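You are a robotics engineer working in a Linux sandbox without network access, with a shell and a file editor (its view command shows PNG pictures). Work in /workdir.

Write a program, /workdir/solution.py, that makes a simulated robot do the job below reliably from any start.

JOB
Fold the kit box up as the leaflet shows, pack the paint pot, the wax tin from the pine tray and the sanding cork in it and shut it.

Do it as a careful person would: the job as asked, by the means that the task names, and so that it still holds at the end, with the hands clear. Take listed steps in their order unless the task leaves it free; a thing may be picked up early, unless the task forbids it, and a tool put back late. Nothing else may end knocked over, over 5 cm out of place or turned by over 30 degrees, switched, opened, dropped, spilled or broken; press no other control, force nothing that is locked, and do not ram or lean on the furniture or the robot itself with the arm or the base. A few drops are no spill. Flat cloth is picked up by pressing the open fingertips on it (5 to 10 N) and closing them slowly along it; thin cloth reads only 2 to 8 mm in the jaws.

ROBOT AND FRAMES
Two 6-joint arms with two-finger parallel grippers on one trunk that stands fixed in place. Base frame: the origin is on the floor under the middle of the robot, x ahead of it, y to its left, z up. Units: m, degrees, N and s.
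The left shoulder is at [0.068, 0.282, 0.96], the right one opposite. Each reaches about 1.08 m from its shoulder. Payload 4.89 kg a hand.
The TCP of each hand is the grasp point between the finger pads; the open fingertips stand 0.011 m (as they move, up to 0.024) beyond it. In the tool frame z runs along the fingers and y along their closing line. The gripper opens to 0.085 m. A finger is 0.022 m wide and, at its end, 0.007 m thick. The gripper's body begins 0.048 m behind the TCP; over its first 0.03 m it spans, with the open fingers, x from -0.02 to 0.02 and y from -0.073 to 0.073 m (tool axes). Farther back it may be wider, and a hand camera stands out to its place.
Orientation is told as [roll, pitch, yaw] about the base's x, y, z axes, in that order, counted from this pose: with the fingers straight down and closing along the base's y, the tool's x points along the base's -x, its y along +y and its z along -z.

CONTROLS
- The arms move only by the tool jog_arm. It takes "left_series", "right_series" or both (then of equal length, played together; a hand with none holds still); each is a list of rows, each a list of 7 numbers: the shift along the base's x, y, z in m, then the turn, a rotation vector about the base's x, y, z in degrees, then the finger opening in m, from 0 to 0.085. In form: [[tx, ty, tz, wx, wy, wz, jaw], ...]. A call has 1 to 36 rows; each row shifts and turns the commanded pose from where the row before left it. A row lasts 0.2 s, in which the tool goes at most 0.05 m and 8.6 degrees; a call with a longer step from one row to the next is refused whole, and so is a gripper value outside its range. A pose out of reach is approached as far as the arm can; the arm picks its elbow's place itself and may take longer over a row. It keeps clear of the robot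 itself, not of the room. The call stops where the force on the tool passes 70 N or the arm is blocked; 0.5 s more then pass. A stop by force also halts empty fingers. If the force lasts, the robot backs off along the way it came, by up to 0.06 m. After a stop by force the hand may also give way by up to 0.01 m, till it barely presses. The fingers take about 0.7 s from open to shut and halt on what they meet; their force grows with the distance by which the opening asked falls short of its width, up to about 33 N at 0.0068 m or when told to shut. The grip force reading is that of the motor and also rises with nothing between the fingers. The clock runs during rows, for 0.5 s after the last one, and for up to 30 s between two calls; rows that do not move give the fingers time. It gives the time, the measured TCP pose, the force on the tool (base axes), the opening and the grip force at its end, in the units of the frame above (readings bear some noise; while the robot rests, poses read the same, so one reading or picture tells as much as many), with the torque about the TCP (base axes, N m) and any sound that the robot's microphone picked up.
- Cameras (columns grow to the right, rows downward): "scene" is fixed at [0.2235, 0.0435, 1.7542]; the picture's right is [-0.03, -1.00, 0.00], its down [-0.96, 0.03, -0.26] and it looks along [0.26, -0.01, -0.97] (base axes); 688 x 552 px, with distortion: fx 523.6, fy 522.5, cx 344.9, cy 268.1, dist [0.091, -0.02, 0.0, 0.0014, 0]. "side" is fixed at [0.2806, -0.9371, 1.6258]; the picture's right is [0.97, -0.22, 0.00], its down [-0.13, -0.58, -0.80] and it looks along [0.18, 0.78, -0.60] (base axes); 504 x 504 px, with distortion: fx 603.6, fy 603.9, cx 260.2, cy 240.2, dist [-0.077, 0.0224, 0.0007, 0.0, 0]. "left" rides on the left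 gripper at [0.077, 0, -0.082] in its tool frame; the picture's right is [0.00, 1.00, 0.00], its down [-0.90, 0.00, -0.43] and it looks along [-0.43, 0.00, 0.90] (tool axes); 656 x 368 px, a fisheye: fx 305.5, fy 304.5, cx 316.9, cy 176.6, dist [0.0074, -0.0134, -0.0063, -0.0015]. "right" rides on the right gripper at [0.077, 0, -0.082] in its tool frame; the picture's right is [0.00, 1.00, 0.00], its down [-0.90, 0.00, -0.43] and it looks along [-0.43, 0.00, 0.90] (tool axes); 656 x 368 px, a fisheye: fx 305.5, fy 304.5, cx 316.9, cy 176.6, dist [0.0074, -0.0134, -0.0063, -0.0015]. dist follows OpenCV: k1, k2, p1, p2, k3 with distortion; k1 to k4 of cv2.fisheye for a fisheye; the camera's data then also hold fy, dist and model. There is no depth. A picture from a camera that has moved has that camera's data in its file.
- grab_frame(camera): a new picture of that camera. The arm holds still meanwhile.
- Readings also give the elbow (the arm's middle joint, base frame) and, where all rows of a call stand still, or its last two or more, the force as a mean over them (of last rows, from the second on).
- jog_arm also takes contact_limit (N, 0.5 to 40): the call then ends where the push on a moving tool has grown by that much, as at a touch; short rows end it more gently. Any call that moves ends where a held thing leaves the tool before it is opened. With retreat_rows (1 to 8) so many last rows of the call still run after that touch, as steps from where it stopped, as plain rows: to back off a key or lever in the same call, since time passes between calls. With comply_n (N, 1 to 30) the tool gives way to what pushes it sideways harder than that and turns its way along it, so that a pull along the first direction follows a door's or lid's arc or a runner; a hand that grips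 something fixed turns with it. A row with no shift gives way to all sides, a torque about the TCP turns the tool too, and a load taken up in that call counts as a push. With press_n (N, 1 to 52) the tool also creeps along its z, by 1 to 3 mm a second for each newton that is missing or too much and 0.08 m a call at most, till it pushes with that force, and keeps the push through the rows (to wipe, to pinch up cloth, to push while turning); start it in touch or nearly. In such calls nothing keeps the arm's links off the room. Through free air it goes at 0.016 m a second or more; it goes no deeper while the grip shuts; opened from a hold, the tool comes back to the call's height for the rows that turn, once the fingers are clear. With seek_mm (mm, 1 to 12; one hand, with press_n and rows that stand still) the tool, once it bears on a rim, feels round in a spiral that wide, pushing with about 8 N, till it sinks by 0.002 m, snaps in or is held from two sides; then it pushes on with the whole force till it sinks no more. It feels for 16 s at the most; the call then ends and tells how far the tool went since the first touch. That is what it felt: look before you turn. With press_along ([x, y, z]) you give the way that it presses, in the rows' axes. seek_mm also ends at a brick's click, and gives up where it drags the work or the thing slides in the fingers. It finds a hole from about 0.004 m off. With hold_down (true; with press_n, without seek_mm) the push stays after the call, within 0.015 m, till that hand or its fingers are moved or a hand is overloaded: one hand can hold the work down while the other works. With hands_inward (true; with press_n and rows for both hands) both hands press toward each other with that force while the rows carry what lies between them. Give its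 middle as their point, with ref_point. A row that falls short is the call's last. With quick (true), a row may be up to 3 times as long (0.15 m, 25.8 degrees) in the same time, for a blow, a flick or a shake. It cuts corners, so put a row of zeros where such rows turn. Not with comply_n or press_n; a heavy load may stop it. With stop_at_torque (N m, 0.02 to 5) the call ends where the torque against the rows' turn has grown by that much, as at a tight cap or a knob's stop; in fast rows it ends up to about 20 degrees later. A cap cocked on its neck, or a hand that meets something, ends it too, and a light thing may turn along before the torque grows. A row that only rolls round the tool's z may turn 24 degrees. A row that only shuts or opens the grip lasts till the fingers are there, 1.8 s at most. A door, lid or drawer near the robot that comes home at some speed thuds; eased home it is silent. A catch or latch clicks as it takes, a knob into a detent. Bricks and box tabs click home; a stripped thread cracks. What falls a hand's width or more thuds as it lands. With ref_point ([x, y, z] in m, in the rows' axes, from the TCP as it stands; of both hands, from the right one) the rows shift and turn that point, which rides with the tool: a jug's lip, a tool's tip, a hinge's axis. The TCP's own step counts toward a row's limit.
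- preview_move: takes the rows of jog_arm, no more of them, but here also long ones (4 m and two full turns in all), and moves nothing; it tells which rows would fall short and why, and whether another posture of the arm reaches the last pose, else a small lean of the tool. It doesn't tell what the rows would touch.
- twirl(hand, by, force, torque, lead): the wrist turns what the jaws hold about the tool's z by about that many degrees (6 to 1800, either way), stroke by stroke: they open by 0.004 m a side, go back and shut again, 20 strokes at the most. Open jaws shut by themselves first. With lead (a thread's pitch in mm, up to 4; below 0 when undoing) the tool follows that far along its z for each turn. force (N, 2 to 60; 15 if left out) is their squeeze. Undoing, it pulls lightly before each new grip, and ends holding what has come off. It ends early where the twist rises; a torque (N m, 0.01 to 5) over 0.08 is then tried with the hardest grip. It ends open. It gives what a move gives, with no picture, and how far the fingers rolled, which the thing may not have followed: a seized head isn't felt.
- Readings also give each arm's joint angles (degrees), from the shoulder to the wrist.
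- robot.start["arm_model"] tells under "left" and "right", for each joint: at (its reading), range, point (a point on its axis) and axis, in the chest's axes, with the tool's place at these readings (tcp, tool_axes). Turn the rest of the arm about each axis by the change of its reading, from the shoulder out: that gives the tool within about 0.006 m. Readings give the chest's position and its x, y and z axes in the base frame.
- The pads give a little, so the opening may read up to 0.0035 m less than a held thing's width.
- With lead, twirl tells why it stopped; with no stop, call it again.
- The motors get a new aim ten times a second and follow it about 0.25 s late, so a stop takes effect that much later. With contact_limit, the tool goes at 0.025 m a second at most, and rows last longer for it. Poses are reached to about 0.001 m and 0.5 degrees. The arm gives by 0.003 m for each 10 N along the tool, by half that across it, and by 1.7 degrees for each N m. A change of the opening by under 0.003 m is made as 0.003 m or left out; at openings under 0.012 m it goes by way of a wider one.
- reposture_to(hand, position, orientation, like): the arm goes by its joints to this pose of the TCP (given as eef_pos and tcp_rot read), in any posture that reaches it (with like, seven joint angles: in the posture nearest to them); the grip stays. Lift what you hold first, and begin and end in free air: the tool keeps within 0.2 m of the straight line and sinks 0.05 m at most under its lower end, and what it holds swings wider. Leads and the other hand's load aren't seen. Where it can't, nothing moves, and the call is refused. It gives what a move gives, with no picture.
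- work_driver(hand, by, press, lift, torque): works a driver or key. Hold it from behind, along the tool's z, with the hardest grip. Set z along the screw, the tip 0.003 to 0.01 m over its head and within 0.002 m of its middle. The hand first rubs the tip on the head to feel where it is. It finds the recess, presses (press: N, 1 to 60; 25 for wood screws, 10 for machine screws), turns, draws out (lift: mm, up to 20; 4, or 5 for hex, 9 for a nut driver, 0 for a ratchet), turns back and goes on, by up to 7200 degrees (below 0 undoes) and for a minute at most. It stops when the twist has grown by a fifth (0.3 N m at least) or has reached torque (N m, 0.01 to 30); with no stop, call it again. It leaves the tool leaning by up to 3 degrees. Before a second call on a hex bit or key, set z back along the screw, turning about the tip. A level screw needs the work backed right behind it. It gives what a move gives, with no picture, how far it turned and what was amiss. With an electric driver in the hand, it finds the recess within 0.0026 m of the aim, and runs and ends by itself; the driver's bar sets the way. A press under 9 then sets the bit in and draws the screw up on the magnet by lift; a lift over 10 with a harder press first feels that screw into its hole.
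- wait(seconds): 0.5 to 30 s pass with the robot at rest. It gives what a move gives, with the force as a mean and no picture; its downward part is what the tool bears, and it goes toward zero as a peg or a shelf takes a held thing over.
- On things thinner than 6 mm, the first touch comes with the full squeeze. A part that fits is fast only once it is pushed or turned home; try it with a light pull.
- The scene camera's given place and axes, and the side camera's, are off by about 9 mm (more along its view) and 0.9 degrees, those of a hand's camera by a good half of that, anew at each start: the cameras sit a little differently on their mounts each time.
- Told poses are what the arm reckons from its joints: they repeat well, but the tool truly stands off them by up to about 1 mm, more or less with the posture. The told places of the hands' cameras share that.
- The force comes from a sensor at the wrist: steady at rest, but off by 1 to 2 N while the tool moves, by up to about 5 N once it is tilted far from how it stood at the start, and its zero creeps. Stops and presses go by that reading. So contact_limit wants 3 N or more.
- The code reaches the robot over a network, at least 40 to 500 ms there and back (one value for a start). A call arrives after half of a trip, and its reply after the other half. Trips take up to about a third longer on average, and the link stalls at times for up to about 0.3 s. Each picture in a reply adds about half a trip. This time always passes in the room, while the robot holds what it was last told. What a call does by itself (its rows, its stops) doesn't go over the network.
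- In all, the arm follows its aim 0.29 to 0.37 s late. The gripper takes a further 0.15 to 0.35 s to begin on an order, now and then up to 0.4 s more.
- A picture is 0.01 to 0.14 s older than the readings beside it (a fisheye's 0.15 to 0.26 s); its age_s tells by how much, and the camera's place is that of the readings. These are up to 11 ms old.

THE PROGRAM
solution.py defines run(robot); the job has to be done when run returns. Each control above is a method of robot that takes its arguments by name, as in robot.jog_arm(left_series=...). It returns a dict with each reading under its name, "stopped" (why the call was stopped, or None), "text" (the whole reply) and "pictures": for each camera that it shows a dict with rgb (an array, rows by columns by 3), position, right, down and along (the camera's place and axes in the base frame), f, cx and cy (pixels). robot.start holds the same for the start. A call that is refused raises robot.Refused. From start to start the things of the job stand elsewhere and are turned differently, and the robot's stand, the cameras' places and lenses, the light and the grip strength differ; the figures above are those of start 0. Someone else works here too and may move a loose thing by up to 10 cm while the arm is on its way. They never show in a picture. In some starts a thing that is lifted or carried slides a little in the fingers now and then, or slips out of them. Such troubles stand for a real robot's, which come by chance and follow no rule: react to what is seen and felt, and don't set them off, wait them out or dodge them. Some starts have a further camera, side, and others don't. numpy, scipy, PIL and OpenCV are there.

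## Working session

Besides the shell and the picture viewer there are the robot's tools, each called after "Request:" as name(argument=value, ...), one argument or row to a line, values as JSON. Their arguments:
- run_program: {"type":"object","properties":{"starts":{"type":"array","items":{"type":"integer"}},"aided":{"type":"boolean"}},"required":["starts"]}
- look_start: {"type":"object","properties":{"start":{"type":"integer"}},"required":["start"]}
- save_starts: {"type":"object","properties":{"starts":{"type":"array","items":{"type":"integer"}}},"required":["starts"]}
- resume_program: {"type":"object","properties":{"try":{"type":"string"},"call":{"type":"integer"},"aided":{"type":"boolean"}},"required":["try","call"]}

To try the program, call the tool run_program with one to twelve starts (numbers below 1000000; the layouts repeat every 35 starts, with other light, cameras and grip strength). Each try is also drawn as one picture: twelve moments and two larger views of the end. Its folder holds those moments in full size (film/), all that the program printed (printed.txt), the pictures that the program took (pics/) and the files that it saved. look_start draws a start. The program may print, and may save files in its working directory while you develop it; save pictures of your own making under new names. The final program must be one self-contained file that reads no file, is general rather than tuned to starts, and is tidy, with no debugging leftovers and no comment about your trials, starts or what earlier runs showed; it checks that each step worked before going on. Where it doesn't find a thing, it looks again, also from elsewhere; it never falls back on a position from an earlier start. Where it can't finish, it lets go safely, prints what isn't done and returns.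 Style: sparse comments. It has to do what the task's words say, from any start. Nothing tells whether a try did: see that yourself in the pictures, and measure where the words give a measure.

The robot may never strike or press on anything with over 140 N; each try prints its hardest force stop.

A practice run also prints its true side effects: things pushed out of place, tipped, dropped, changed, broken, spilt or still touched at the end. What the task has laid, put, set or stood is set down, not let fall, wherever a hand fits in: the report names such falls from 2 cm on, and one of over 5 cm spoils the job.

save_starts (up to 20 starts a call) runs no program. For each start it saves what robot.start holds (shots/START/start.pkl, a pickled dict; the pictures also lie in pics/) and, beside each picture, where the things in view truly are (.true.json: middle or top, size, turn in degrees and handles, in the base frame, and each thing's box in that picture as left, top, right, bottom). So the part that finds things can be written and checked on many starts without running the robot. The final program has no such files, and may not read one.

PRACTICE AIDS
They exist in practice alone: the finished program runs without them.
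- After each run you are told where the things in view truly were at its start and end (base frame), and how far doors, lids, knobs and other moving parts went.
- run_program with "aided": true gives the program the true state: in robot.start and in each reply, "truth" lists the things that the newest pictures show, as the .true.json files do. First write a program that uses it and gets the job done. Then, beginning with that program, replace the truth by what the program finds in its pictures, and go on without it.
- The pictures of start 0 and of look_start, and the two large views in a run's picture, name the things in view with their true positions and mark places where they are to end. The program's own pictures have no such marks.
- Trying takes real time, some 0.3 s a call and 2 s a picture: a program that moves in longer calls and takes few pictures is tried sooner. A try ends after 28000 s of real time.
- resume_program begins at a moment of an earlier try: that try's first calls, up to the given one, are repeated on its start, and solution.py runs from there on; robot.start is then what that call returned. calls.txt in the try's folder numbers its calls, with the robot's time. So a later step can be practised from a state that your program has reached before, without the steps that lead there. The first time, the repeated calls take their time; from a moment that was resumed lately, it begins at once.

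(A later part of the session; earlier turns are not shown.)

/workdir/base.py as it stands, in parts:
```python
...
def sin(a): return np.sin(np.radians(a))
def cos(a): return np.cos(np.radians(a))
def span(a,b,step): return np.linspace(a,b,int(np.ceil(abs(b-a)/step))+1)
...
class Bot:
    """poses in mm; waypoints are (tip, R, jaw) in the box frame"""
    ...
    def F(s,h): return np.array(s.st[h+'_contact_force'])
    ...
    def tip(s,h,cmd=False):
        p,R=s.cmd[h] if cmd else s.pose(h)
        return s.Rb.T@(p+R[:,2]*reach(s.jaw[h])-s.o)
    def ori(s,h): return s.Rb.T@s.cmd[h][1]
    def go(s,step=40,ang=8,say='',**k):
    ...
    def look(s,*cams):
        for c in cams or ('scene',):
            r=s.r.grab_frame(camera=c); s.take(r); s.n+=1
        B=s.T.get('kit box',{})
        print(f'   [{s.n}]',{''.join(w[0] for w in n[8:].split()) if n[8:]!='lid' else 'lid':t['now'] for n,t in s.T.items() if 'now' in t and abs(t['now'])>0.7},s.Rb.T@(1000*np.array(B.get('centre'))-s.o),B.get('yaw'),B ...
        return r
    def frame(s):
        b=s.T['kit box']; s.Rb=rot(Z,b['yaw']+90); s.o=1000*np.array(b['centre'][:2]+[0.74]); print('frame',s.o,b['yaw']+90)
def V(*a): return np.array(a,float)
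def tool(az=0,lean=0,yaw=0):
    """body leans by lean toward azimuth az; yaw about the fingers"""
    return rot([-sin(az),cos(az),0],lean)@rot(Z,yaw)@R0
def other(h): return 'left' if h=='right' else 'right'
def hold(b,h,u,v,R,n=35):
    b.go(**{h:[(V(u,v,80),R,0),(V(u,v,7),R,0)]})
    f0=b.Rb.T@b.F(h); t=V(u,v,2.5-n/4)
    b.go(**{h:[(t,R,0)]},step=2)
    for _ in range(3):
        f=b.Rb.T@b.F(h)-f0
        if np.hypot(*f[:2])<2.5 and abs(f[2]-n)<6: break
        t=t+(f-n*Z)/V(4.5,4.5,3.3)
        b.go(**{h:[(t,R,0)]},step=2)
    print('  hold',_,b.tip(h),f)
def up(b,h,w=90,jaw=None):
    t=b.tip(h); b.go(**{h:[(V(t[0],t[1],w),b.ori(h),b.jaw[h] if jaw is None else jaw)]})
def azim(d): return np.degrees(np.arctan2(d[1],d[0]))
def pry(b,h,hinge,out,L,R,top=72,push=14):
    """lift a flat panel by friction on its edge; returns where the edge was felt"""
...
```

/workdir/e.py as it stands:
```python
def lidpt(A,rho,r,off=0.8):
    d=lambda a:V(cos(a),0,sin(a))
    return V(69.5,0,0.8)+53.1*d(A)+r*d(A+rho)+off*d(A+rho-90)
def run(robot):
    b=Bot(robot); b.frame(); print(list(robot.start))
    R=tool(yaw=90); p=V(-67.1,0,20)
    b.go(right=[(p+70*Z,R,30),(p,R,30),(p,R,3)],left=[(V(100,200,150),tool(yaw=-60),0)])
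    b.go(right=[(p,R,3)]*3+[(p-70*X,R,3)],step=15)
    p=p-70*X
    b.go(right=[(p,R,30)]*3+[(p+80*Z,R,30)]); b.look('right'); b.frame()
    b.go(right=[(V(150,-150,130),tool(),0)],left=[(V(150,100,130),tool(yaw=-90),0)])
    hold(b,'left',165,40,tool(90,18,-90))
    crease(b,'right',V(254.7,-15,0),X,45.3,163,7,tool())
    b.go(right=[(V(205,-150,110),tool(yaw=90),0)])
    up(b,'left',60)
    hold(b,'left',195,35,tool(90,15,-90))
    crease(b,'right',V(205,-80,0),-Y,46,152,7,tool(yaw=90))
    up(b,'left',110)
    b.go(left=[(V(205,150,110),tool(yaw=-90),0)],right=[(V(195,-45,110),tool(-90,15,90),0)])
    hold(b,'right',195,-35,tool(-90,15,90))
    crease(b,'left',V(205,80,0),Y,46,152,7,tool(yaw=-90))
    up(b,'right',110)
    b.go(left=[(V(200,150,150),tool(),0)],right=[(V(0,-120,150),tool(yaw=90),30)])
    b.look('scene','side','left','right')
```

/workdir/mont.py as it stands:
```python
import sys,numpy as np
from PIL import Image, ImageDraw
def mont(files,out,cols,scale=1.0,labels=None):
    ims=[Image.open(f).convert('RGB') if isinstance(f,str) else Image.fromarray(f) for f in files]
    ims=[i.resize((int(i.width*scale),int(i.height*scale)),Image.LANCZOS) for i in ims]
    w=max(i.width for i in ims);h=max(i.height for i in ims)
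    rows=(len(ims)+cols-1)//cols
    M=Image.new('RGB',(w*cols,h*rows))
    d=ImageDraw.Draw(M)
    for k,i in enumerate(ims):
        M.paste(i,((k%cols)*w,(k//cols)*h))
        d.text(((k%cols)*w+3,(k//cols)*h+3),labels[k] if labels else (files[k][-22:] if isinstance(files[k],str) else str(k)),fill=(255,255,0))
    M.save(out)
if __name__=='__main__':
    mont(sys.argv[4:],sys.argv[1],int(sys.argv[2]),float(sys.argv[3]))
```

```bash
cd /workdir
python3 - <<'E'
s=open('/workdir/base.py').read()
a=s.index('def hold('); c=s.index('def up(')
s=s[:a]+'''def hold(b,h,u,v,R,n=38):
    b.go(**{h:[(V(u,v,80),R,0),(V(u,v,7),R,0)]})
    f0=b.Rb.T@b.F(h); d=V(0,0,0)
    for _ in range(3):
        t=b.tip(h,True)
        b.go(**{h:[(t+d,R,0)]*(5 if _==0 else 3)},press_n=n,press_along=[0,0,-1],hold_down=True)
        f=b.Rb.T@b.F(h)-f0; d=V(f[0],f[1],0)/4
        print('  hold',_,b.tip(h),f)
        if np.hypot(*f[:2])<3 and f[2]>n-8: break
'''+s[c:]
open('/workdir/base.py','w').write(s)
s=open('/workdir/e.py').read()
a=s.index("    R=tool(yaw=90); p="); c=s.index("    b.go(right=[(V(150,-150")
s=s[:a]+s[c:]
s=s.replace("; print(list(robot.start))","").replace("165,40,tool(90,18,-90)","150,32,tool(90,20,-90)").replace("V(254.7,-15,0)","V(254.7,-10,0)")
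open('/workdir/e.py','w').write(s)
E
cat base.py e.py > solution.py; python3 -c "import solution"
```

```text
(no output)
```

Request:
resume_program(
  try="017_start29",
  call=150,
  aided=true,
)

```text
start 29: the program ran to its end; ended at 413 s after 60 calls; force stops 0; side effects: none; picture: runs/018_start29/film.png
truly, at the start (base frame, m): kit box middle [0.446, 0.186, 0.741], turned -90.0 degrees; paint pot middle [0.308, -0.203, 0.756], turned -24.0 degrees; kit box inside top [0.447, 0.186, 0.742], turned -90.0 degrees; wax tin middle [0.339, -0.134, 0.754], turned -24.0 degrees; sanding cork middle [0.371, -0.063, 0.754], turned -24.0 degrees; kit box left lid wing middle [0.638, 0.286, 0.741], turned to 0.0 degrees (shut 90.0, open 0.0); kit box lid middle [0.635, 0.186, 0.741], turned to 0.0 degrees (shut 90.0, open 0.0); kit box left back ear middle [0.542, 0.296, 0.741], turned to 0.0 degrees (shut 90.0, open 0.0); kit box back wall middle [0.542, 0.186, 0.741], turned to -0.0 degrees (shut 90.0, open 0.0); kit box lid flap middle [0.723, 0.186, 0.741], turned to 0.0 degrees (shut 90.0, open 0.0); kit box right lid wing middle [0.638, 0.085, 0.741], turned to 0.0 degrees (shut 90.0, open 0.0); kit box right back ear middle [0.541, 0.076, 0.741], turned to 0.0 degrees (shut 90.0, open 0.0); kit box left side middle [0.446, 0.296, 0.741], turned to -0.0 degrees (shut 90.0, open 0.0); pine tray middle [0.34, -0.132, 0.746], turned -24.0 degrees; yellow t-shirt middle [0.889, 0.306, 0.775], its own corners (two of the hem, then the upper outer ends) [[0.913, 0.246, 0.741], [0.866, 0.297, 0.741], [0.9, 0.412, 0.741], [0.928, 0.33, 0.741]], the middle of its top edge [0.91, 0.322, 0.817], 17% lying open; kit box right side middle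 [0.446, 0.076, 0.741], turned to -0.0 degrees (shut 90.0, open 0.0)
truly, at the end (base frame, m): kit box middle [0.381, 0.19, 0.741], turned -90.0 degrees; paint pot middle [0.308, -0.203, 0.756], turned -24.0 degrees; kit box inside top [0.383, 0.19, 0.742], turned -90.0 degrees; wax tin middle [0.339, -0.134, 0.754], turned -24.0 degrees; sanding cork middle [0.371, -0.063, 0.754], turned -24.0 degrees; kit box right side middle [0.381, 0.106, 0.768], turned to 89.3 degrees (shut 90.0, open 0.0); kit box left lid wing middle [0.574, 0.268, 0.761], turned to 90.2 degrees (shut 90.0, open 0.0); kit box right back ear middle [0.448, 0.134, 0.768], turned to 89.8 degrees (shut 90.0, open 0.0); kit box wall top middle [0.314, 0.19, 0.794], turned to 88.5 degrees (shut 90.0, open 0.0); kit box inner wall middle [0.317, 0.19, 0.768], turned to 90.7 degrees (shut 90.0, open 0.0); kit box front wall middle [0.312, 0.19, 0.768], turned to 89.5 degrees (shut 90.0, open 0.0); kit box left back ear middle [0.449, 0.245, 0.768], turned to 89.6 degrees (shut 90.0, open 0.0); kit box lid flap middle [0.633, 0.188, 0.763], turned to 98.2 degrees (shut 90.0, open 0.0); kit box lid middle [0.57, 0.188, 0.741], turned to 0.0 degrees (shut 90.0, open 0.0); kit box back wall middle [0.478, 0.189, 0.741], turned to -0.0 degrees (shut 90.0, open 0.0); kit box right lid wing middle [0.573, 0.108, 0.761], turned to 90.0 degrees (shut 90.0, open 0.0)
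truly, parts that move: kit box left lid wing turns from 90 (shut) to 0 (open) degrees: 0 at the start, 0 to 151.9 on the way, 90.2 at the end; kit box lid turns from 90 (shut) to 0 (open) degrees: 0 at the start, 0 to 0.1 on the way, 0 at the end; kit box left back ear turns from 90 (shut) to 0 (open) degrees: 0 at the start, 0 to 89.7 on the way, 89.6 at the end; kit box back wall turns from 90 (shut) to 0 (open) degrees: -0 at the start, -0.1 to 0.3 on the way, -0 at the end; kit box lid flap turns from 90 (shut) to 0 (open) degrees: 0 at the start, 0 to 164.7 on the way, 98.2 at the end; kit box right lid wing turns from 90 (shut) to 0 (open) degrees: 0 at the start, 0 to 151.8 on the way, 90 at the end; kit box right back ear turns from 90 (shut) to 0 (open) degrees: 0 at the start, 0 to 89.9 on the way, 89.8 at the end; kit box left side turns from 90 (shut) to 0 (open) degrees: -0 at the start, -0 to 89.3 on the way, 89.3 at the end
2.4 -1.2  4.1] F [ 3.7 -1.2  6.8] jaw 0.0  
   [12] {'wt': 88.6, 'iw': 90.6, 'fw': 89.5, 'ls': 89.3, 'rs': 89.3, 'lbe': 89.7, 'rbe': 89.8, 'lf': 33.6} [-1.  1.  1.] -90.0 0
[14] 326.7 fold r tip [235.1 -10.    9.7] err [ 0.6  0.  -1.3] F [0.3 0.9 1.3] jaw 0.0  
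   [15] {'wt': 88.6, 'iw': 90.6, 'fw': 89.5, 'ls': 89.3, 'rs': 89.3, 'lbe': 89.7, 'rbe': 89.8, 'lf': 164.7} [-1.  1.  1.] -90.0 0
   [17] {'wt': 88.6, 'iw': 90.6, 'fw': 89.5, 'ls': 89.3, 'rs': 89.3, 'lbe': 89.7, 'rbe': 89.8, 'lf': 98.3} [-1.  1.  1.] -90.0 0
  hold 0 [195.3  35.2   4. ] [-9.5 -0.6 36.3]
  hold 1 [195.3  35.2   4. ] [-3.6  0.2 37.4]
  hold 2 [195.2  35.2   4.1] [ 0.3 -0.5 36.6]
  edge [ 203.8 -137.     0.1] [ -1.9 -15.7   4.6] 5.170103856462134
[29] 351.2 pry r tip [ 204.3 -104.3   38.5] err [-0.7 -0.6 -0.4] F [ 0.2 -1.6 -0.3] jaw 0.0  
   [31] {'wt': 88.6, 'iw': 90.6, 'fw': 89.5, 'ls': 89.3, 'rs': 89.3, 'lbe': 89.7, 'rbe': 89.8, 'lf': 98.2, 'rlw': 35.6} [-1.  1.  1.] -90.0 0
[33] 365.6 fold r tip [204.3 -62.2  17.4] err [-0.7  0.2  0.4] F [-0.5 -0.2  1.6] jaw 0.0  
   [34] {'wt': 88.6, 'iw': 90.7, 'fw': 89.5, 'ls': 89.3, 'rs': 89.3, 'lbe': 89.6, 'rbe': 89.8, 'lf': 98.2, 'rlw': 151.8, 'lfe': 89.6} [-1.  1.  1.] -90.0 0
   [36] {'wt': 88.6, 'iw': 90.7, 'fw': 89.5, 'ls': 89.3, 'rs': 89.3, 'lbe': 89.6, 'rbe': 89.8, 'lf': 98.2, 'rlw': 90.0, 'lfe': 89.6} [-1.  1.  1.] -90.0 0
  hold 0 [194.8 -35.5   3.8] [-10.   -6.3  37.1]
  hold 1 [194.8 -35.5   4. ] [-2.9  0.1 36.8]
  edge [204.2 136.9  -0.2] [-1.8 13.5  1.6] 5.554954253961
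[47] 388.1 pry l tip [204.3 103.4  38.8] err [-0.7 -0.1  0.5] F [ 0.2  2.  -1. ] jaw 0.0  
   [49] {'wt': 88.5, 'iw': 90.7, 'fw': 89.5, 'ls': 89.3, 'rs': 89.3, 'lbe': 89.6, 'rbe': 89.8, 'llw': 36.2, 'lf': 98.2, 'rlw': 90.0, 'lfe': 89.6} [-1.  1.  1.] -90.0 0
[51] 403.6 fold l tip [204.8  62.3  17.1] err [-0.2  0.1  0.1] F [0.3 0.5 1.5] jaw 0.0  
   [52] {'wt': 88.5, 'iw': 90.7, 'fw': 89.5, 'ls': 89.3, 'rs': 89.3, 'lbe': 89.6, 'rbe': 89.8, 'llw': 151.9, 'lf': 98.2, 'rlw': 90.0, 'lfe': 89.6, 'rfe': 89.6} [-1.  1.  1.] -90.0 0
   [54] {'wt': 88.5, 'iw': 90.7, 'fw': 89.5, 'ls': 89.3, 'rs': 89.3, 'lbe': 89.6, 'rbe': 89.8, 'llw': 90.2, 'lf': 98.2, 'rlw': 90.0, 'lfe': 89.6, 'rfe': 89.6} [-1.  1.  1.] -90.0 0
[55] 408.0  r tip [191.4 -38.5 101.1] err [-3.2 -2.8 -8.8] F [-0.7 -0.5 -0.1] jaw 0.0  
   [60] {'wt': 88.5, 'iw': 90.7, 'fw': 89.5, 'ls': 89.3, 'rs': 89.3, 'lbe': 89.6, 'rbe': 89.8, 'llw': 90.2, 'lf': 98.2, 'rlw': 90.0, 'lfe': 89.6, 'rfe': 89.6} [-2.  1.  1.] -90.0 0
```

```bash
cd /workdir && sed -e "s/'\(rs\|wt\|rbe\|iw\|fw\|lfe\|lbe\|ls\|rfe\)': [89][0-9]\.[0-9],\? \?//g" runs/018_start29/printed.txt | cut -c1-200
```

```text
frame [383. 189. 740.] 0.0
  hold 0 [149.3  32.1   4.9] [-8.6 -1.4 38.6]
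  hold 1 [149.3  32.1   4.9] [-2.4 -0.4 37.3]
  edge [310.4 -11.5   0.7] [12.6  0.7  0.1] 4.434730451560313
[10] 310.0 pry r tip [280.3 -11.2  43.7] err [ 2.4 -1.2  4.1] F [ 3.7 -1.2  6.8] jaw 0.0  
   [12] {'lf': 33.6} [-1.  1.  1.] -90.0 0
[14] 326.7 fold r tip [235.1 -10.    9.7] err [ 0.6  0.  -1.3] F [0.3 0.9 1.3] jaw 0.0  
   [15] {'lf': 164.7} [-1.  1.  1.] -90.0 0
   [17] {'lf': 98.3} [-1.  1.  1.] -90.0 0
  hold 0 [195.3  35.2   4. ] [-9.5 -0.6 36.3]
  hold 1 [195.3  35.2   4. ] [-3.6  0.2 37.4]
  hold 2 [195.2  35.2   4.1] [ 0.3 -0.5 36.6]
  edge [ 203.8 -137.     0.1] [ -1.9 -15.7   4.6] 5.170103856462134
[29] 351.2 pry r tip [ 204.3 -104.3   38.5] err [-0.7 -0.6 -0.4] F [ 0.2 -1.6 -0.3] jaw 0.0  
   [31] {'lf': 98.2, 'rlw': 35.6} [-1.  1.  1.] -90.0 0
[33] 365.6 fold r tip [204.3 -62.2  17.4] err [-0.7  0.2  0.4] F [-0.5 -0.2  1.6] jaw 0.0  
   [34] {'lf': 98.2, 'rlw': 151.8, } [-1.  1.  1.] -90.0 0
   [36] {'lf': 98.2, 'rlw': 90.0, } [-1.  1.  1.] -90.0 0
  hold 0 [194.8 -35.5   3.8] [-10.   -6.3  37.1]
  hold 1 [194.8 -35.5   4. ] [-2.9  0.1 36.8]
  edge [204.2 136.9  -0.2] [-1.8 13.5  1.6] 5.554954253961
[47] 388.1 pry l tip [204.3 103.4  38.8] err [-0.7 -0.1  0.5] F [ 0.2  2.  -1. ] jaw 0.0  
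   [49] {'llw': 36.2, 'lf': 98.2, 'rlw': 90.0, } [-1.  1.  1.] -90.0 0
[51] 403.6 fold l tip [204.8  62.3  17.1] err [-0.2  0.1  0.1] F [0.3 0.5 1.5] jaw 0.0  
   [52] {'llw': 151.9, 'lf': 98.2, 'rlw': 90.0, } [-1.  1.  1.] -90.0 0
   [54] {'llw': 90.2, 'lf': 98.2, 'rlw': 90.0, } [-1.  1.  1.] -90.0 0
[55] 408.0  r tip [191.4 -38.5 101.1] err [-3.2 -2.8 -8.8] F [-0.7 -0.5 -0.1] jaw 0.0  
   [60] {'llw': 90.2, 'lf': 98.2, 'rlw': 90.0, } [-2.  1.  1.] -90.0 0
```

```bash
cd /workdir
python3 - <<'E'
s=open('/workdir/base.py').read()
s=s.replace("if 'now' in t and abs(t['now'])>0.7}","if 'now' in t and abs(t['now'])>0.7 and not (abs(t['now']-90)<2 and n.endswith(('ear','side','top','front wall','inner wall')))}")
s=s.replace("        print('  hold',_,b.tip(h),f)\n","")
open('/workdir/base.py','w').write(s)
E
cat > e.py <<'E'
def lidpt(A,rho,r,off=0.8):
    d=lambda a:V(cos(a),0,sin(a))
    return V(69.5,0,0.8)+53.1*d(A)+r*d(A+rho)+off*d(A+rho-90)
def run(robot):
    b=Bot(robot); b.frame(); h='left'; R=tool(); v=15*Y
    b.go(right=[(V(10,-30,120),tool(-90,15,90),0)],left=[(V(270,15,130),R,0)])
    hold(b,'right',10,-10,tool(-90,15,90))
    du=pry(b,h,V(122.6,15,0),X,132.9,R,top=60)[0]-122.6; print(du); du=0
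    up(b,'right',90)
    RB=tool(-90,22,0)
    b.go(right=[(V(-95,-45,90),RB,0),(V(-90,-45,22),RB,0),(V(-82,-45,22),RB,0)])
    def at(A,rho): return ((lidpt(A,rho,132.9)-20*Z+X if A+rho<90 else lidpt(A,rho,112))+11*X+v,R,0)
    way=[at(0,20)]+[at(A,np.interp(A,[0,16,40,62,84],[28,38,47,53,60])) for A in span(0,84,5)]
    b.go(left=[(way[0][0]+5*X,R,0)]+way[:8],say='up1'); b.look('side')
    b.go(left=way[8:],say='up2'); b.look('side','right')
    for A,ab in((84,152),(84,158),(85,163),(87,169),(89,175),(90,180),(90,182)):
        b.go(left=[at(A,ab-A)],step=5,say='shut'); b.look('side')
    robot.wait(seconds=3)
    t=b.tip(h)
    b.go(left=[(t+Z*25,R,0)],step=3); b.look('side')
    b.go(left=[(V(50,200,170),R,0)],right=[(V(-100,-45,30),RB,0),(V(-100,-150,150),tool(yaw=90),0)])
    b.look('side','scene'); robot.wait(seconds=10); b.look('side')
E
cat base.py e.py > solution.py; python3 -c "import solution"
```

```text
(no output)
```

Request:
resume_program(
  try="018_start29",
  call=210,
  aided=true,
)

```text
start 29: the program ran to its end; ended at 483 s after 43 calls; force stops 0; side effects: none; picture: runs/019_start29/film.png
truly, at the start (base frame, m): kit box middle [0.446, 0.186, 0.741], turned -90.0 degrees; paint pot middle [0.308, -0.203, 0.756], turned -24.0 degrees; kit box inside top [0.447, 0.186, 0.742], turned -90.0 degrees; wax tin middle [0.339, -0.134, 0.754], turned -24.0 degrees; sanding cork middle [0.371, -0.063, 0.754], turned -24.0 degrees; kit box left lid wing middle [0.638, 0.286, 0.741], turned to 0.0 degrees (shut 90.0, open 0.0); kit box lid middle [0.635, 0.186, 0.741], turned to 0.0 degrees (shut 90.0, open 0.0); kit box left back ear middle [0.542, 0.296, 0.741], turned to 0.0 degrees (shut 90.0, open 0.0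); kit box back wall middle [0.542, 0.186, 0.741], turned to -0.0 degrees (shut 90.0, open 0.0); kit box lid flap middle [0.723, 0.186, 0.741], turned to 0.0 degrees (shut 90.0, open 0.0); kit box right lid wing middle [0.638, 0.085, 0.741], turned to 0.0 degrees (shut 90.0, open 0.0); kit box right back ear middle [0.541, 0.076, 0.741], turned to 0.0 degrees (shut 90.0, open 0.0); kit box left side middle [0.446, 0.296, 0.741], turned to -0.0 degrees (shut 90.0, open 0.0); pine tray middle [0.34, -0.132, 0.746], turned -24.0 degrees; yellow t-shirt middle [0.889, 0.306, 0.775], its own corners (two of the hem, then the upper outer ends) [[0.913, 0.246, 0.741], [0.866, 0.297, 0.741], [0.9, 0.412, 0.741], [0.928, 0.33, 0.741]], the middle of its top edge [0.91, 0.322, 0.817], 17% lying open; kit box right side middle [0.446, 0.076, 0.741], turned to -0.0 degrees (shut 90.0, open 0.0)
truly, at the end (base frame, m): kit box middle [0.372, 0.207, 0.741], turned -70.0 degrees; paint pot middle [0.308, -0.203, 0.756], turned -24.0 degrees; kit box inside top [0.373, 0.208, 0.742], turned -70.0 degrees; wax tin middle [0.339, -0.134, 0.754], turned -24.0 degrees; sanding cork middle [0.371, -0.063, 0.754], turned -24.0 degrees; kit box left lid wing middle [0.486, 0.333, 0.815], turned to 90.2 degrees (shut 90.0, open 0.0); kit box lid flap middle [0.547, 0.27, 0.863], turned to 98.0 degrees (shut 90.0, open 0.0); kit box wall top middle [0.308, 0.185, 0.794], turned to 88.5 degrees (shut 90.0, open 0.0); kit box left back ear middle [0.416, 0.282, 0.768], turned to 90.8 degrees (shut 90.0, open 0.0); kit box front wall middle [0.306, 0.184, 0.768], turned to 89.5 degrees (shut 90.0, open 0.0); kit box lid middle [0.526, 0.263, 0.8], turned to 42.9 degrees (shut 90.0, open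 0.0); kit box right side middle [0.4, 0.128, 0.768], turned to 89.3 degrees (shut 90.0, open 0.0); kit box left side middle [0.344, 0.286, 0.768], turned to 89.3 degrees (shut 90.0, open 0.0); kit box back wall middle [0.462, 0.24, 0.745], turned to 8.2 degrees (shut 90.0, open 0.0); pine tray middle [0.34, -0.132, 0.746], turned -24.0 degrees; kit box right lid wing middle [0.54, 0.183, 0.815], turned to 90.1 degrees (shut 90.0, open 0.0)
truly, parts that move: kit box left lid wing turns from 90 (shut) to 0 (open) degrees: 0 at the start, 0 to 151.9 on the way, 90.2 at the end; kit box lid turns from 90 (shut) to 0 (open) degrees: 0 at the start, 0 to 61.7 on the way, 42.9 at the end; kit box left back ear turns from 90 (shut) to 0 (open) degrees: 0 at the start, 0 to 91.4 on the way, 90.8 at the end; kit box back wall turns from 90 (shut) to 0 (open) degrees: -0 at the start, -0.1 to 11.4 on the way, 8.2 at the end; kit box lid flap turns from 90 (shut) to 0 (open) degrees: 0 at the start, 0 to 164.7 on the way, 98 at the end; kit box right lid wing turns from 90 (shut) to 0 (open) degrees: 0 at the start, 0 to 151.8 on the way, 90.1 at the end; kit box right back ear turns from 90 (shut) to 0 (open) degrees: 0 at the start, 0 to 91.6 on the way, 91 at the end; kit box left side turns from 90 (shut) to 0 (open) degrees: -0 at the start, -0 to 89.3 on the way, 89.3 at the end
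frame [381. 190. 740.] 0.0
  edge [266.3  15.6  -0.1] [15.2  0.1 -0.3] 5.807038794061043
[12] 434.0 pry l tip [200.4  15.9 114.2] err [3.3 0.9 4.2] F [6.7 2.2 8.9] jaw 0.0  
   [14] {'llw': 90.2, 'lf': 98.6, 'lid': 18.9, 'rlw': 90.0} [0. 0. 1.] -90.0 0
-0.22326423624201652
[15] 437.2  r tip [  6.6 -13.5  83.1] err [-2.5 -3.2 -6.9] F [-0.5  0.  -0.2] jaw 0.0  
[17] 444.2 up1 l tip [168.6  15.  132.8] err [ 0.8  0.  -0.9] F [ 0.9  0.4 -0.4] jaw 0.0  
   [18] {'llw': 90.2, 'lf': 98.6, 'lid': 61.6, 'bw': 11.3, 'rlw': 90.0} [ 2. -1.  4.] -90.0 2
[19] 447.8 up2 l tip [ -3.6  14.8 119.6] err [ 0.5 -0.2 -0.5] F [0.2 0.1 0.2] jaw 0.0  
   [21] {'llw': 90.2, 'lf': 98.0, 'lid': 42.9, 'bw': 8.2, 'rlw': 90.1} [-9. 17.  1.] -70.0 0
[22] 450.1 shut l tip [-11.3  15.4 106.6] err [ 1.2  0.4 -0.3] F [0.3 0.  0.2] jaw 0.0  
   [23] {'llw': 90.2, 'lf': 98.0, 'lid': 42.9, 'bw': 8.2, 'rlw': 90.1} [-9. 17.  1.] -70.0 0
[24] 451.9 shut l tip [-16.5  15.   95.5] err [ 1.   0.  -0.8] F [0.2 0.1 0.2] jaw 0.0  
   [25] {'llw': 90.2, 'lf': 98.0, 'lid': 42.9, 'bw': 8.2, 'rlw': 90.1} [-9. 17.  1.] -70.0 0
[26] 453.6 shut l tip [-20.9  15.6  86.8] err [ 0.8  0.6 -0.4] F [0.  0.3 0. ] jaw 0.0  
   [27] {'llw': 90.2, 'lf': 98.0, 'lid': 42.9, 'bw': 8.2, 'rlw': 90.1} [-9. 17.  1.] -70.0 0
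[28] 455.3 shut l tip [-25.6  15.   75.4] err [ 0.9  0.  -0.6] F [-0.2  0.3  0.1] jaw 0.0  
   [29] {'llw': 90.2, 'lf': 98.0, 'lid': 42.9, 'bw': 8.2, 'rlw': 90.1} [-9. 17.  1.] -70.0 0
[30] 457.0 shut l tip [-29.1  15.2  64.4] err [ 1.   0.2 -0. ] F [-0.1  0.3  0.2] jaw 0.0  
   [31] {'llw': 90.2, 'lf': 98.0, 'lid': 42.9, 'bw': 8.2, 'rlw': 90.1} [-9. 17.  1.] -70.0 0
[32] 458.6 shut l tip [-30.9  15.6  54.5] err [ 0.6  0.6 -0.2] F [-0.2  0.5  0. ] jaw 0.0  
   [33] {'llw': 90.2, 'lf': 98.0, 'lid': 42.9, 'bw': 8.2, 'rlw': 90.1} [-9. 17.  1.] -70.0 0
[34] 460.0 shut l tip [-30.9  15.5  50.5] err [ 0.6  0.5 -0.3] F [0.1 0.1 0.4] jaw 0.0  
   [35] {'llw': 90.2, 'lf': 98.0, 'lid': 42.9, 'bw': 8.2, 'rlw': 90.1} [-9. 17.  1.] -70.0 0
   [37] {'llw': 90.2, 'lf': 98.0, 'lid': 42.9, 'bw': 8.2, 'rlw': 90.1} [-9. 17.  1.] -70.0 0
   [40] {'llw': 90.2, 'lf': 98.0, 'lid': 42.9, 'bw': 8.2, 'rlw': 90.1} [-9. 17.  1.] -70.0 0
   [41] {'llw': 90.2, 'lf': 98.0, 'lid': 42.9, 'bw': 8.2, 'rlw': 90.1} [-9. 17.  1.] -70.0 0
```

```bash
cd /workdir/runs/019_start29; ls film; python3 ../../mont.py /tmp/m.png 3 0.9 $(ls pics/*_side.png | head -3) 
```

```text
00_279s.png
01_295s.png
02_312s.png
03_330s.png
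04_348s.png
05_368s.png
06_388s.png
07_412s.png
08_434s.png
09_457s.png
10_472s.png
11_483s.png
```

View /tmp/m.png

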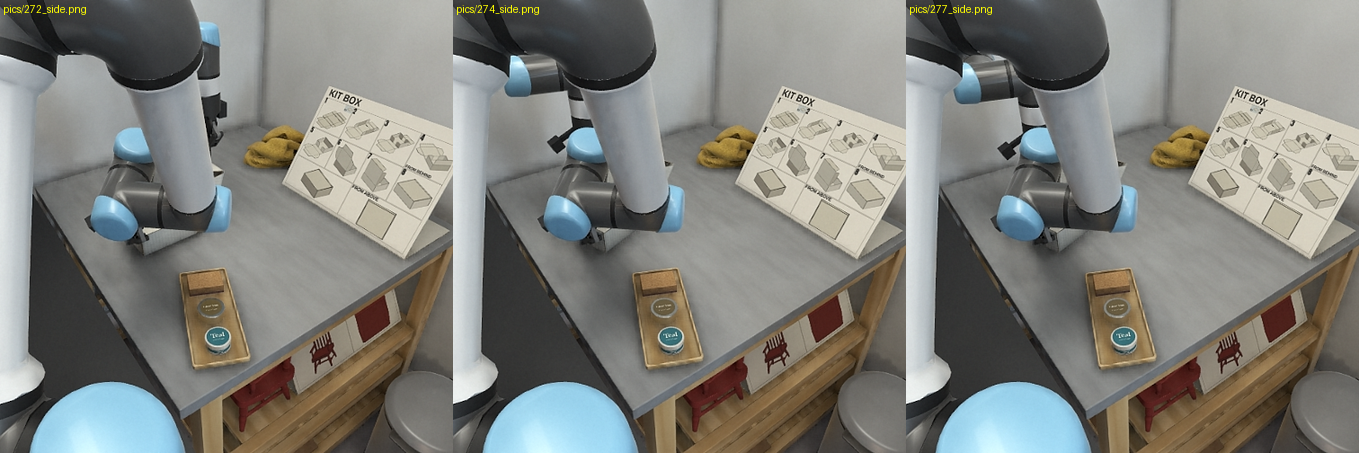

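```bash
cd /workdir
cat >> base.py <<'E'
def lidpt(A,rho,r,off=0.8):
    d=lambda a:V(cos(a),0,sin(a))
    return V(69.5,0,0.8)+53.1*d(A)+r*d(A+rho)+off*d(A+rho-90)
def pack(b,name,width,spot):
    h='right'; T=b.T[name]; c=b.Rb.T@(1000*np.array(T['centre'])-b.o); print(name,T.get('size'),c,T['yaw'])
    yaw=T['yaw']-azim(b.Rb[:,0])+(0 if 'cork' in name else 90); yaw=(yaw+90)%180-90
    R=tool(yaw=yaw); p=V(c[0],c[1],14)
    b.go(right=[(p+Z*110,R,width+20),(p+Z*30,R,width+20)]); b.look(h)
    b.go(right=[(p,R,width+20)],step=15)
    b.go(right=[(p,R,width-8)],say='grip')
    R1=tool(); j=width-8
    b.go(right=[(p+Z*90,R,j),(V(*spot,104),R1,j),(V(*spot,18),R1,j)],step=30,say='over')
    b.go(right=[(V(*spot,6),R1,j)],step=2,contact_limit=4,say='down')
    t=b.tip(h)
    b.go(right=[(t,R1,width+6)]*2,say='open')
    b.go(right=[(t+Z*100,R1,width+6)],step=25); b.look(h)
E
cat > e.py <<'E'
def run(robot):
    b=Bot(robot); b.look('scene','side'); b.frame(); h='left'; R=tool(); v=0*Y
    b.go(right=[(V(10,-30,120),tool(-90,15,90),0)],left=[(V(270,0,130),R,0)])
    hold(b,'right',10,-10,tool(-90,15,90))
    pry(b,h,V(122.6,0,0),X,132.9,R,top=50)
    up(b,'right',90)
    b.go(left=[(V(270,170,170),R,0)])
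    for a in(('paint pot',46,(-27,32)),('wax tin',52,(35,29)),('sanding cork',45,(0,-32))): pack(b,*a)
    b.frame()
    RB=tool()
    b.go(right=[(V(-70,0,100),RB,70),(V(-70,0,62),RB,70)],left=[(V(280,0,170),R,0)])
    b.go(right=[(V(-70,0,62),RB,70)]*4,press_n=15,press_along=[0,0,-1],hold_down=True,say='top')
    def at(A,rho): return ((lidpt(A,rho,132.9)-18*Z+X if A+rho<90 else lidpt(A,rho,114))+11*X+v,R,0)
    way=[at(0,10),at(0,17)]+[at(A,np.interp(A,[0,16,40,62,84],[24,32,38,45,57])) for A in span(0,72,4)]
    b.go(left=[(way[0][0]+5*X,R,0)]+way[:6],say='up1'); b.look('left')
    for i in (6,11,16):
        b.go(left=way[i:i+5],say='up2'); b.look('left')
    b.go(right=[(V(-70,0,70),RB,70),(V(-90,0,70),RB,70),(V(-90,0,25),tool(180,10),70),(V(-83,0,25),tool(180,10),70)],step=10,say='back'); b.look('left')
    for A,ab in((78,130),(84,141),(84,152),(84,158),(85,163),(87,169),(89,175),(90,180),(90,182)):
        b.go(left=[at(A,ab-A)],step=5,say='shut'); b.look('left')
    robot.wait(seconds=3)
    t=b.tip(h)
    b.go(left=[(t+Z*25,R,0)],step=3); b.look('left')
    b.go(left=[(V(50,200,170),R,0)],right=[(V(-100,0,30),tool(180,10),70),(V(-100,-150,150),tool(yaw=90),0)])
    b.look('side','scene'); robot.wait(seconds=10); b.look('side')
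E
cat base.py e.py > solution.py; python3 -c "import solution"
```

```text
(no output)
```

Request:
resume_program(
  try="018_start29",
  call=210,
  aided=true,
)

```text
start 29: the program ran to its end; ended at 539 s after 81 calls; force stops 0; side effects: none; picture: runs/020_start29/film.png
truly, at the start (base frame, m): kit box middle [0.446, 0.186, 0.741], turned -90.0 degrees; paint pot middle [0.308, -0.203, 0.756], turned -24.0 degrees; kit box inside top [0.447, 0.186, 0.742], turned -90.0 degrees; wax tin middle [0.339, -0.134, 0.754], turned -24.0 degrees; sanding cork middle [0.371, -0.063, 0.754], turned -24.0 degrees; kit box left lid wing middle [0.638, 0.286, 0.741], turned to 0.0 degrees (shut 90.0, open 0.0); kit box lid middle [0.635, 0.186, 0.741], turned to 0.0 degrees (shut 90.0, open 0.0); kit box left back ear middle [0.542, 0.296, 0.741], turned to 0.0 degrees (shut 90.0, open 0.0); kit box back wall middle [0.542, 0.186, 0.741], turned to -0.0 degrees (shut 90.0, open 0.0); kit box lid flap middle [0.723, 0.186, 0.741], turned to 0.0 degrees (shut 90.0, open 0.0); kit box right lid wing middle [0.638, 0.085, 0.741], turned to 0.0 degrees (shut 90.0, open 0.0); kit box right back ear middle [0.541, 0.076, 0.741], turned to 0.0 degrees (shut 90.0, open 0.0); kit box left side middle [0.446, 0.296, 0.741], turned to -0.0 degrees (shut 90.0, open 0.0); pine tray middle [0.34, -0.132, 0.746], turned -24.0 degrees; yellow t-shirt middle [0.889, 0.306, 0.775], its own corners (two of the hem, then the upper outer ends) [[0.913, 0.246, 0.741], [0.866, 0.297, 0.741], [0.9, 0.412, 0.741], [0.928, 0.33, 0.741]], the middle of its top edge [0.91, 0.322, 0.817], 17% lying open; kit box right side middle [0.446, 0.076, 0.741], turned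 to -0.0 degrees (shut 90.0, open 0.0)
truly, at the end (base frame, m): kit box middle [0.381, 0.189, 0.741], turned -90.0 degrees; paint pot middle [0.355, 0.221, 0.754], turned -90.0 degrees; kit box inside top [0.382, 0.189, 0.742], turned -90.0 degrees; wax tin middle [0.416, 0.219, 0.752], turned -90.0 degrees; sanding cork middle [0.381, 0.158, 0.752], turned 0.0 degrees; kit box right side middle [0.38, 0.106, 0.768], turned to 89.3 degrees (shut 90.0, open 0.0); kit box wall top middle [0.313, 0.19, 0.794], turned to 88.5 degrees (shut 90.0, open 0.0); kit box left side middle [0.381, 0.273, 0.768], turned to 89.3 degrees (shut 90.0, open 0.0); kit box front wall middle [0.311, 0.19, 0.768], turned to 89.5 degrees (shut 90.0, open 0.0); kit box inner wall middle [0.316, 0.19, 0.768], turned to 90.7 degrees (shut 90.0, open 0.0); kit box left back ear middle [0.448, 0.245, 0.768], turned to 89.6 degrees (shut 90.0, open 0.0); kit box left lid wing middle [0.564, 0.268, 0.782], turned to 90.2 degrees (shut 90.0, open 0.0); kit box right back ear middle [0.448, 0.134, 0.768], turned to 89.8 degrees (shut 90.0, open 0.0); pine tray middle [0.34, -0.132, 0.746], turned -24.0 degrees; kit box back wall middle [0.477, 0.189, 0.741], turned to -0.0 degrees (shut 90.0, open 0.0); kit box lid middle [0.566, 0.188, 0.762], turned to 18.2 degrees (shut 90.0, open 0.0)
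truly, parts that move: kit box left lid wing turns from 90 (shut) to 0 (open) degrees: 0 at the start, 0 to 90.2 on the way, 90.2 at the end; kit box lid turns from 90 (shut) to 0 (open) degrees: 0 at the start, 0 to 55.9 on the way, 18.2 at the end; kit box left back ear turns from 90 (shut) to 0 (open) degrees: 0 at the start, 0 to 89.6 on the way, 89.6 at the end; kit box back wall turns from 90 (shut) to 0 (open) degrees: -0 at the start, -0 to 14.6 on the way, -0 at the end; kit box lid flap turns from 90 (shut) to 0 (open) degrees: 0 at the start, 0 to 109.3 on the way, 97.9 at the end; kit box right lid wing turns from 90 (shut) to 0 (open) degrees: 0 at the start, 0 to 90 on the way, 90 at the end; kit box right back ear turns from 90 (shut) to 0 (open) degrees: 0 at the start, 0 to 89.8 on the way, 89.8 at the end; kit box left side turns from 90 (shut) to 0 (open) degrees: -0 at the start, -0 to 89.3 on the way, 89.3 at the end
f': 98.5, 'lid': 55.9, 'bw': 14.6, 'rlw': 90.0} [0. 0. 1.] -90.0 0
[49] 495.4 up2 l tip [105.1   0.  155.6] err [-1.3  0.  -0.8] F [ 0.5  0.  -0.1] jaw 0.0  
   [50] {'llw': 90.2, 'lf': 97.9, 'lid': 55.9, 'bw': 14.6, 'rlw': 90.0} [0. 0. 1.] -90.0 0
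[51] 497.3 up2 l tip [ 67.6   0.2 156. ] err [31.2  0.2  8.1] F [ 0.1  0.2 -0.3] jaw 0.0  
   [52] {'llw': 90.2, 'lf': 97.9, 'lid': 18.2, 'rlw': 90.0} [0. 0. 1.] -90.0 0
[53] 498.9 back r tip [-71.4  -1.5  67.6] err [14.4 -1.5 42.8] F [-0.5  0.  -0.1] jaw 70.3 stopped in row 4 (right hand): the held thing left the tool; the comma 
[54] 501.3 back r tip [-83.    0.   24.9] err [ 0.1  0.  -0.1] F [0.1 0.  0. ] jaw 70.3  
   [55] {'llw': 90.2, 'lf': 97.9, 'lid': 18.2, 'rlw': 90.0} [0. 0. 1.] -90.0 0
[56] 504.7 shut l tip [ 19.    0.5 140.7] err [0.1 0.5 0.1] F [0.1 0.  0.2] jaw 0.0  
   [57] {'llw': 90.2, 'lf': 97.9, 'lid': 18.2, 'rlw': 90.0} [0. 0. 1.] -90.0 0
[58] 506.4 shut l tip [ 12.8  -0.2 137.5] err [14.8 -0.2 11.5] F [0.5 0.2 0. ] jaw 0.0  
   [59] {'llw': 90.2, 'lf': 97.9, 'lid': 18.2, 'rlw': 90.0} [0. 0. 1.] -90.0 0
[60] 507.7 shut l tip [ 12.8  -0.2 137.4] err [27.  -0.2 29.6] F [0.3 0.3 0.2] jaw 0.0  
   [61] {'llw': 90.2, 'lf': 97.9, 'lid': 18.2, 'rlw': 90.0} [0. 0. 1.] -90.0 0
[62] 509.1 shut l tip [ 12.8  -0.2 137.4] err [32.1 -0.2 40.4] F [0.6 0.  0.1] jaw 0.0  
   [63] {'llw': 90.2, 'lf': 97.9, 'lid': 18.2, 'rlw': 90.0} [0. 0. 1.] -90.0 0
[64] 510.4 shut l tip [ 12.8  -0.2 137.5] err [36.5 -0.2 49.7] F [0.5 0.3 0.2] jaw 0.0  
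   [65] {'llw': 90.2, 'lf': 97.9, 'lid': 18.2, 'rlw': 90.0} [0. 0. 1.] -90.0 0
[66] 511.7 shut l tip [ 12.8  -0.2 137.5] err [41.3 -0.2 61.2] F [ 0.3  0.3 -0.1] jaw 0.0  
   [67] {'llw': 90.2, 'lf': 97.9, 'lid': 18.2, 'rlw': 90.0} [0. 0. 1.] -90.0 0
[68] 513.1 shut l tip [ 12.8  -0.2 137.4] err [44.9 -0.2 72.8] F [0.4 0.4 0. ] jaw 0.0  
   [69] {'llw': 90.2, 'lf': 97.9, 'lid': 18.2, 'rlw': 90.0} [0. 0. 1.] -90.0 0
[70] 514.4 shut l tip [ 12.8  -0.2 137.4] err [46.3 -0.2 82.7] F [0.6 0.2 0.2] jaw 0.0  
   [71] {'llw': 90.2, 'lf': 97.9, 'lid': 18.2, 'rlw': 90.0} [0. 0. 1.] -90.0 0
[72] 515.8 shut l tip [ 12.8  -0.2 137.4] err [46.3 -0.2 86.7] F [0.4 0.1 0.3] jaw 0.0  
   [73] {'llw': 90.2, 'lf': 97.9, 'lid': 18.2, 'rlw': 90.0} [0. 0. 1.] -90.0 0
   [75] {'llw': 90.2, 'lf': 97.9, 'lid': 18.2, 'rlw': 90.0} [0. 0. 1.] -90.0 0
   [78] {'llw': 90.2, 'lf': 97.9, 'lid': 18.2, 'rlw': 90.0} [0. 0. 1.] -90.0 0
   [79] {'llw': 90.2, 'lf': 97.9, 'lid': 18.2, 'rlw': 90.0} [0. 0. 1.] -90.0 0
```

```bash
cd /workdir && cut -c1-200 runs/020_start29/printed.txt | head -45
```

```text
   [2] {'llw': 90.2, 'lf': 98.2, 'rlw': 90.0} [381. 190. 741.] -90.0 0
frame [381. 190. 740.] 0.0
  edge [266.3  -0.1   0.7] [12.3 -0.7  0.1] 4.137908917745847
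[11] 430.1 pry l tip [217.7   0.2 102.1] err [1.4 0.2 2.8] F [5.3 1.6 4.3] jaw 0.0  
   [13] {'llw': 90.2, 'lf': 98.5, 'lid': 13.8, 'rlw': 90.0} [0. 0. 1.] -90.0 0
[14] 433.3  r tip [  7.7 -13.1  82.9] err [-2.5 -3.  -7.1] F [-0.7 -0.1  0.2] jaw 0.0  
paint pot [0.046, 0.046, 0.025] [ -73. -393.   16.] -24.0
   [17] {'llw': 90.2, 'lf': 98.5, 'lid': 13.9, 'rlw': 90.0} [ 0. -1.  1.] -90.0 0
[19] 441.6 grip r tip [ -73.  -393.9   14.7] err [ 0.1 -0.8  0.7] F [-0.2  0.1  0.5] jaw 46.0  
[20] 446.7 over r tip [-26.5  31.1  18.3] err [ 0.6 -0.9  0.3] F [-0.2  0.4 -0.3] jaw 46.0  
[21] 448.5 down r tip [-26.7  31.5  12.4] err [ 0.4 -0.5  6.4] F [ 0.1 -0.4  0.8] jaw 46.0 stopped in row 6 (right hand): the force on the tool changed by as muc 
[22] 450.4 open r tip [-26.5  31.3  12.7] err [ 0.1 -0.3  0.3] F [-0.3 -0.5  0.3] jaw 52.0  
   [24] {'llw': 90.2, 'lf': 98.5, 'lid': 13.9, 'rlw': 90.0} [ 0. -1.  1.] -90.0 0
wax tin [0.052, 0.052, 0.02] [ -42. -324.   14.] -24.0
   [26] {'llw': 90.2, 'lf': 98.5, 'lid': 13.9, 'rlw': 90.0} [ 0. -1.  1.] -90.0 0
[28] 458.6 grip r tip [ -42.  -324.7   14.3] err [ 0.1 -0.8  0.3] F [-0.2 -0.2  0.2] jaw 52.0  
[29] 463.2 over r tip [34.6 29.8 18.6] err [-0.5  0.7  0.6] F [-0.3 -0.2 -0.3] jaw 52.0  
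[30] 465.1 down r tip [34.3 29.4 12.2] err [-0.8  0.3  6.2] F [-0.1  0.   0. ] jaw 52.0 stopped in row 6 (right hand): the force on the tool changed by as muc 
[31] 467.0 open r tip [34.2 29.3 12.2] err [ 0.  -0.1  0. ] F [-0.3  0.   0.2] jaw 58.3  
   [33] {'llw': 90.2, 'lf': 98.5, 'lid': 13.9, 'rlw': 90.0} [ 0. -1.  1.] -90.0 0
sanding cork [0.07, 0.045, 0.02] [ -10. -253.   14.] -24.0
   [35] {'llw': 90.2, 'lf': 98.5, 'lid': 13.9, 'rlw': 90.0} [ 0. -1.  1.] -90.0 0
[37] 475.0 grip r tip [  -9.  -253.3   14. ] err [ 1.  -0.3  0. ] F [ 0.1  0.3 -0.1] jaw 44.9  
[38] 478.7 over r tip [  0.2 -32.3  18.2] err [ 0.2 -0.2  0.2] F [ 0.1  0.3 -0.2] jaw 44.9  
[39] 480.5 down r tip [  0.9 -32.6  11. ] err [ 0.9 -0.5  5. ] F [-0.1  0.1  0.7] jaw 44.9 stopped in row 6 (right hand): the force on the tool changed by as muc 
[40] 482.4 open r tip [  0.6 -32.2  11.1] err [-0.2  0.3  0. ] F [-0.4 -0.3  0.1] jaw 50.8  
   [42] {'llw': 90.2, 'lf': 98.5, 'lid': 13.9, 'rlw': 90.0} [ 0. -1.  1.] -90.0 0
frame [381. 189. 740.] 0.0
[44] 488.0 top r tip [-70.    0.8  54.2] err [ 0.   0.8 -7.8] F [-0.6 -1.7 16.6] jaw 72.0  
[45] 491.1 up1 l tip [232.4  -0.2  81.6] err [-0.3 -0.2 -0.6] F [ 0.6  0.4 -0.5] jaw 0.0  
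   [46] {'llw': 90.2, 'lf': 98.5, 'lid': 35.6, 'bw': 5.8, 'rlw': 90.0} [0. 0. 1.] -90.0 0
[47] 493.2 up2 l tip [176.4  -0.2 133.4] err [-0.7 -0.2 -0.4] F [ 0.9  0.3 -0.5] jaw 0.0  
   [48] {'llw': 90.2, 'lf': 98.5, 'lid': 55.9, 'bw': 14.6, 'rlw': 90.0} [0. 0. 1.] -90.0 0
[49] 495.4 up2 l tip [105.1   0.  155.6] err [-1.3  0.  -0.8] F [ 0.5  0.  -0.1] jaw 0.0  
   [50] {'llw': 90.2, 'lf': 97.9, 'lid': 55.9, 'bw': 14.6, 'rlw': 90.0} [0. 0. 1.] -90.0 0
[51] 497.3 up2 l tip [ 67.6   0.2 156. ] err [31.2  0.2  8.1] F [ 0.1  0.2 -0.3] jaw 0.0  
   [52] {'llw': 90.2, 'lf': 97.9, 'lid': 18.2, 'rlw': 90.0} [0. 0. 1.] -90.0 0
[53] 498.9 back r tip [-71.4  -1.5  67.6] err [14.4 -1.5 42.8] F [-0.5  0.  -0.1] jaw 70.3 stopped in row 4 (right hand): the held thing left the tool; the comma 
[54] 501.3 back r tip [-83.    0.   24.9] err [ 0.1  0.  -0.1] F [0.1 0.  0. ] jaw 70.3  
   [55] {'llw': 90.2, 'lf': 97.9, 'lid': 18.2, 'rlw': 90.0} [0. 0. 1.] -90.0 0
[56] 504.7 shut l tip [ 19.    0.5 140.7] err [0.1 0.5 0.1] F [0.1 0.  0.2] jaw 0.0  
   [57] {'llw': 90.2, 'lf': 97.9, 'lid': 18.2, 'rlw': 90.0} [0. 0. 1.] -90.0 0
[58] 506.4 shut l tip [ 12.8  -0.2 137.5] err [14.8 -0.2 11.5] F [0.5 0.2 0. ] jaw 0.0  
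   [59] {'llw': 90.2, 'lf': 97.9, 'lid': 18.2, 'rlw': 90.0} [0. 0. 1.] -90.0 0
[60] 507.7 shut l tip [ 12.8  -0.2 137.4] err [27.  -0.2 29.6] F [0.3 0.3 0.2] jaw 0.0  
```

```bash
cd /workdir
cat >> base.py <<'E'
FINGER=np.array([(x,y,-h) for x in(-11,0,11) for h in range(0,38) for y in((-7,7) if h<6 else(-12.5,12.5))],float)
def rod(A,rho,r,v,lean):
    R=tool(-90,lean,90); n=V(sin(A+rho),0,-cos(A+rho))
    pts=FINGER@R.T; pts=pts[pts[:,1]+v>-80.5]
    p=lidpt(A,rho,r)-n*(pts@n).min()+v*Y
    p[2]=max(p[2],11*sin(lean)+1)
    return p,R,0
E
cat > e.py <<'E'
def run(robot):
    b=Bot(robot); b.frame(); RB=tool()
    p,R,j=rod(0,10,64,-80,33); p[2]=11*sin(33)+1
    b.go(left=[(V(100,170,170),RB,70),(V(-70,0,110),RB,70),(V(-70,0,62),RB,70)],right=[(V(50,-150,150),tool(-90,10,50),0),(p+V(0,-25,80),R,0),(p+V(0,-25,0),R,0)])
    b.go(left=[(V(-70,0,62),RB,70)]*4,press_n=15,press_along=[0,0,-1],hold_down=True,say='top')
    b.go(right=[(p+V(0,-5,0),R,0)],step=5,say='in'); b.look('right')
    def at(ab):
        A=np.interp(ab,[14,35,75,108,124,160,170,180],[0,10,40,70,84,85,87,90])
        return rod(A,ab-A,np.interp(ab,[14,90],[64,58]),np.interp(ab,[14,40,90,130,160],[-84,-79,-76,-68,-62]),np.interp(ab,[14,60,130,160],[33,38,38,15]))
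    for a,c in((14,40),(40,70),(70,100),(100,124)):
        b.go(right=[at(x) for x in span(a,c,5)[1:]],say='up'); b.look('right')
    b.go(left=[(V(-70,0,70),RB,70),(V(-92,0,70),RB,70),(V(-92,0,25),RB,70),(V(-82.5,0,25),RB,70)],step=10); b.look('left')
    for a,c in((124,140),(140,152),(152,160),(160,168),(168,175),(175,180),(180,183)):
        b.go(right=[at(x) for x in span(a,c,4)[1:]],step=5,say='shut'); b.look('right')
    robot.wait(seconds=3)
    t=b.tip('right')
    b.go(right=[(t+Z*25,b.ori('right'),0)],step=3); b.look('right')
    b.go(right=[(V(0,-200,170),tool(yaw=90),0)],left=[(V(-100,0,30),RB,70),(V(-100,0,150),RB,70),(V(50,200,200),RB,70)])
    b.look('side','scene'); robot.wait(seconds=10); b.look('side')
E
cat base.py e.py > solution.py; python3 -c "import solution"
```

```text
(no output)
```

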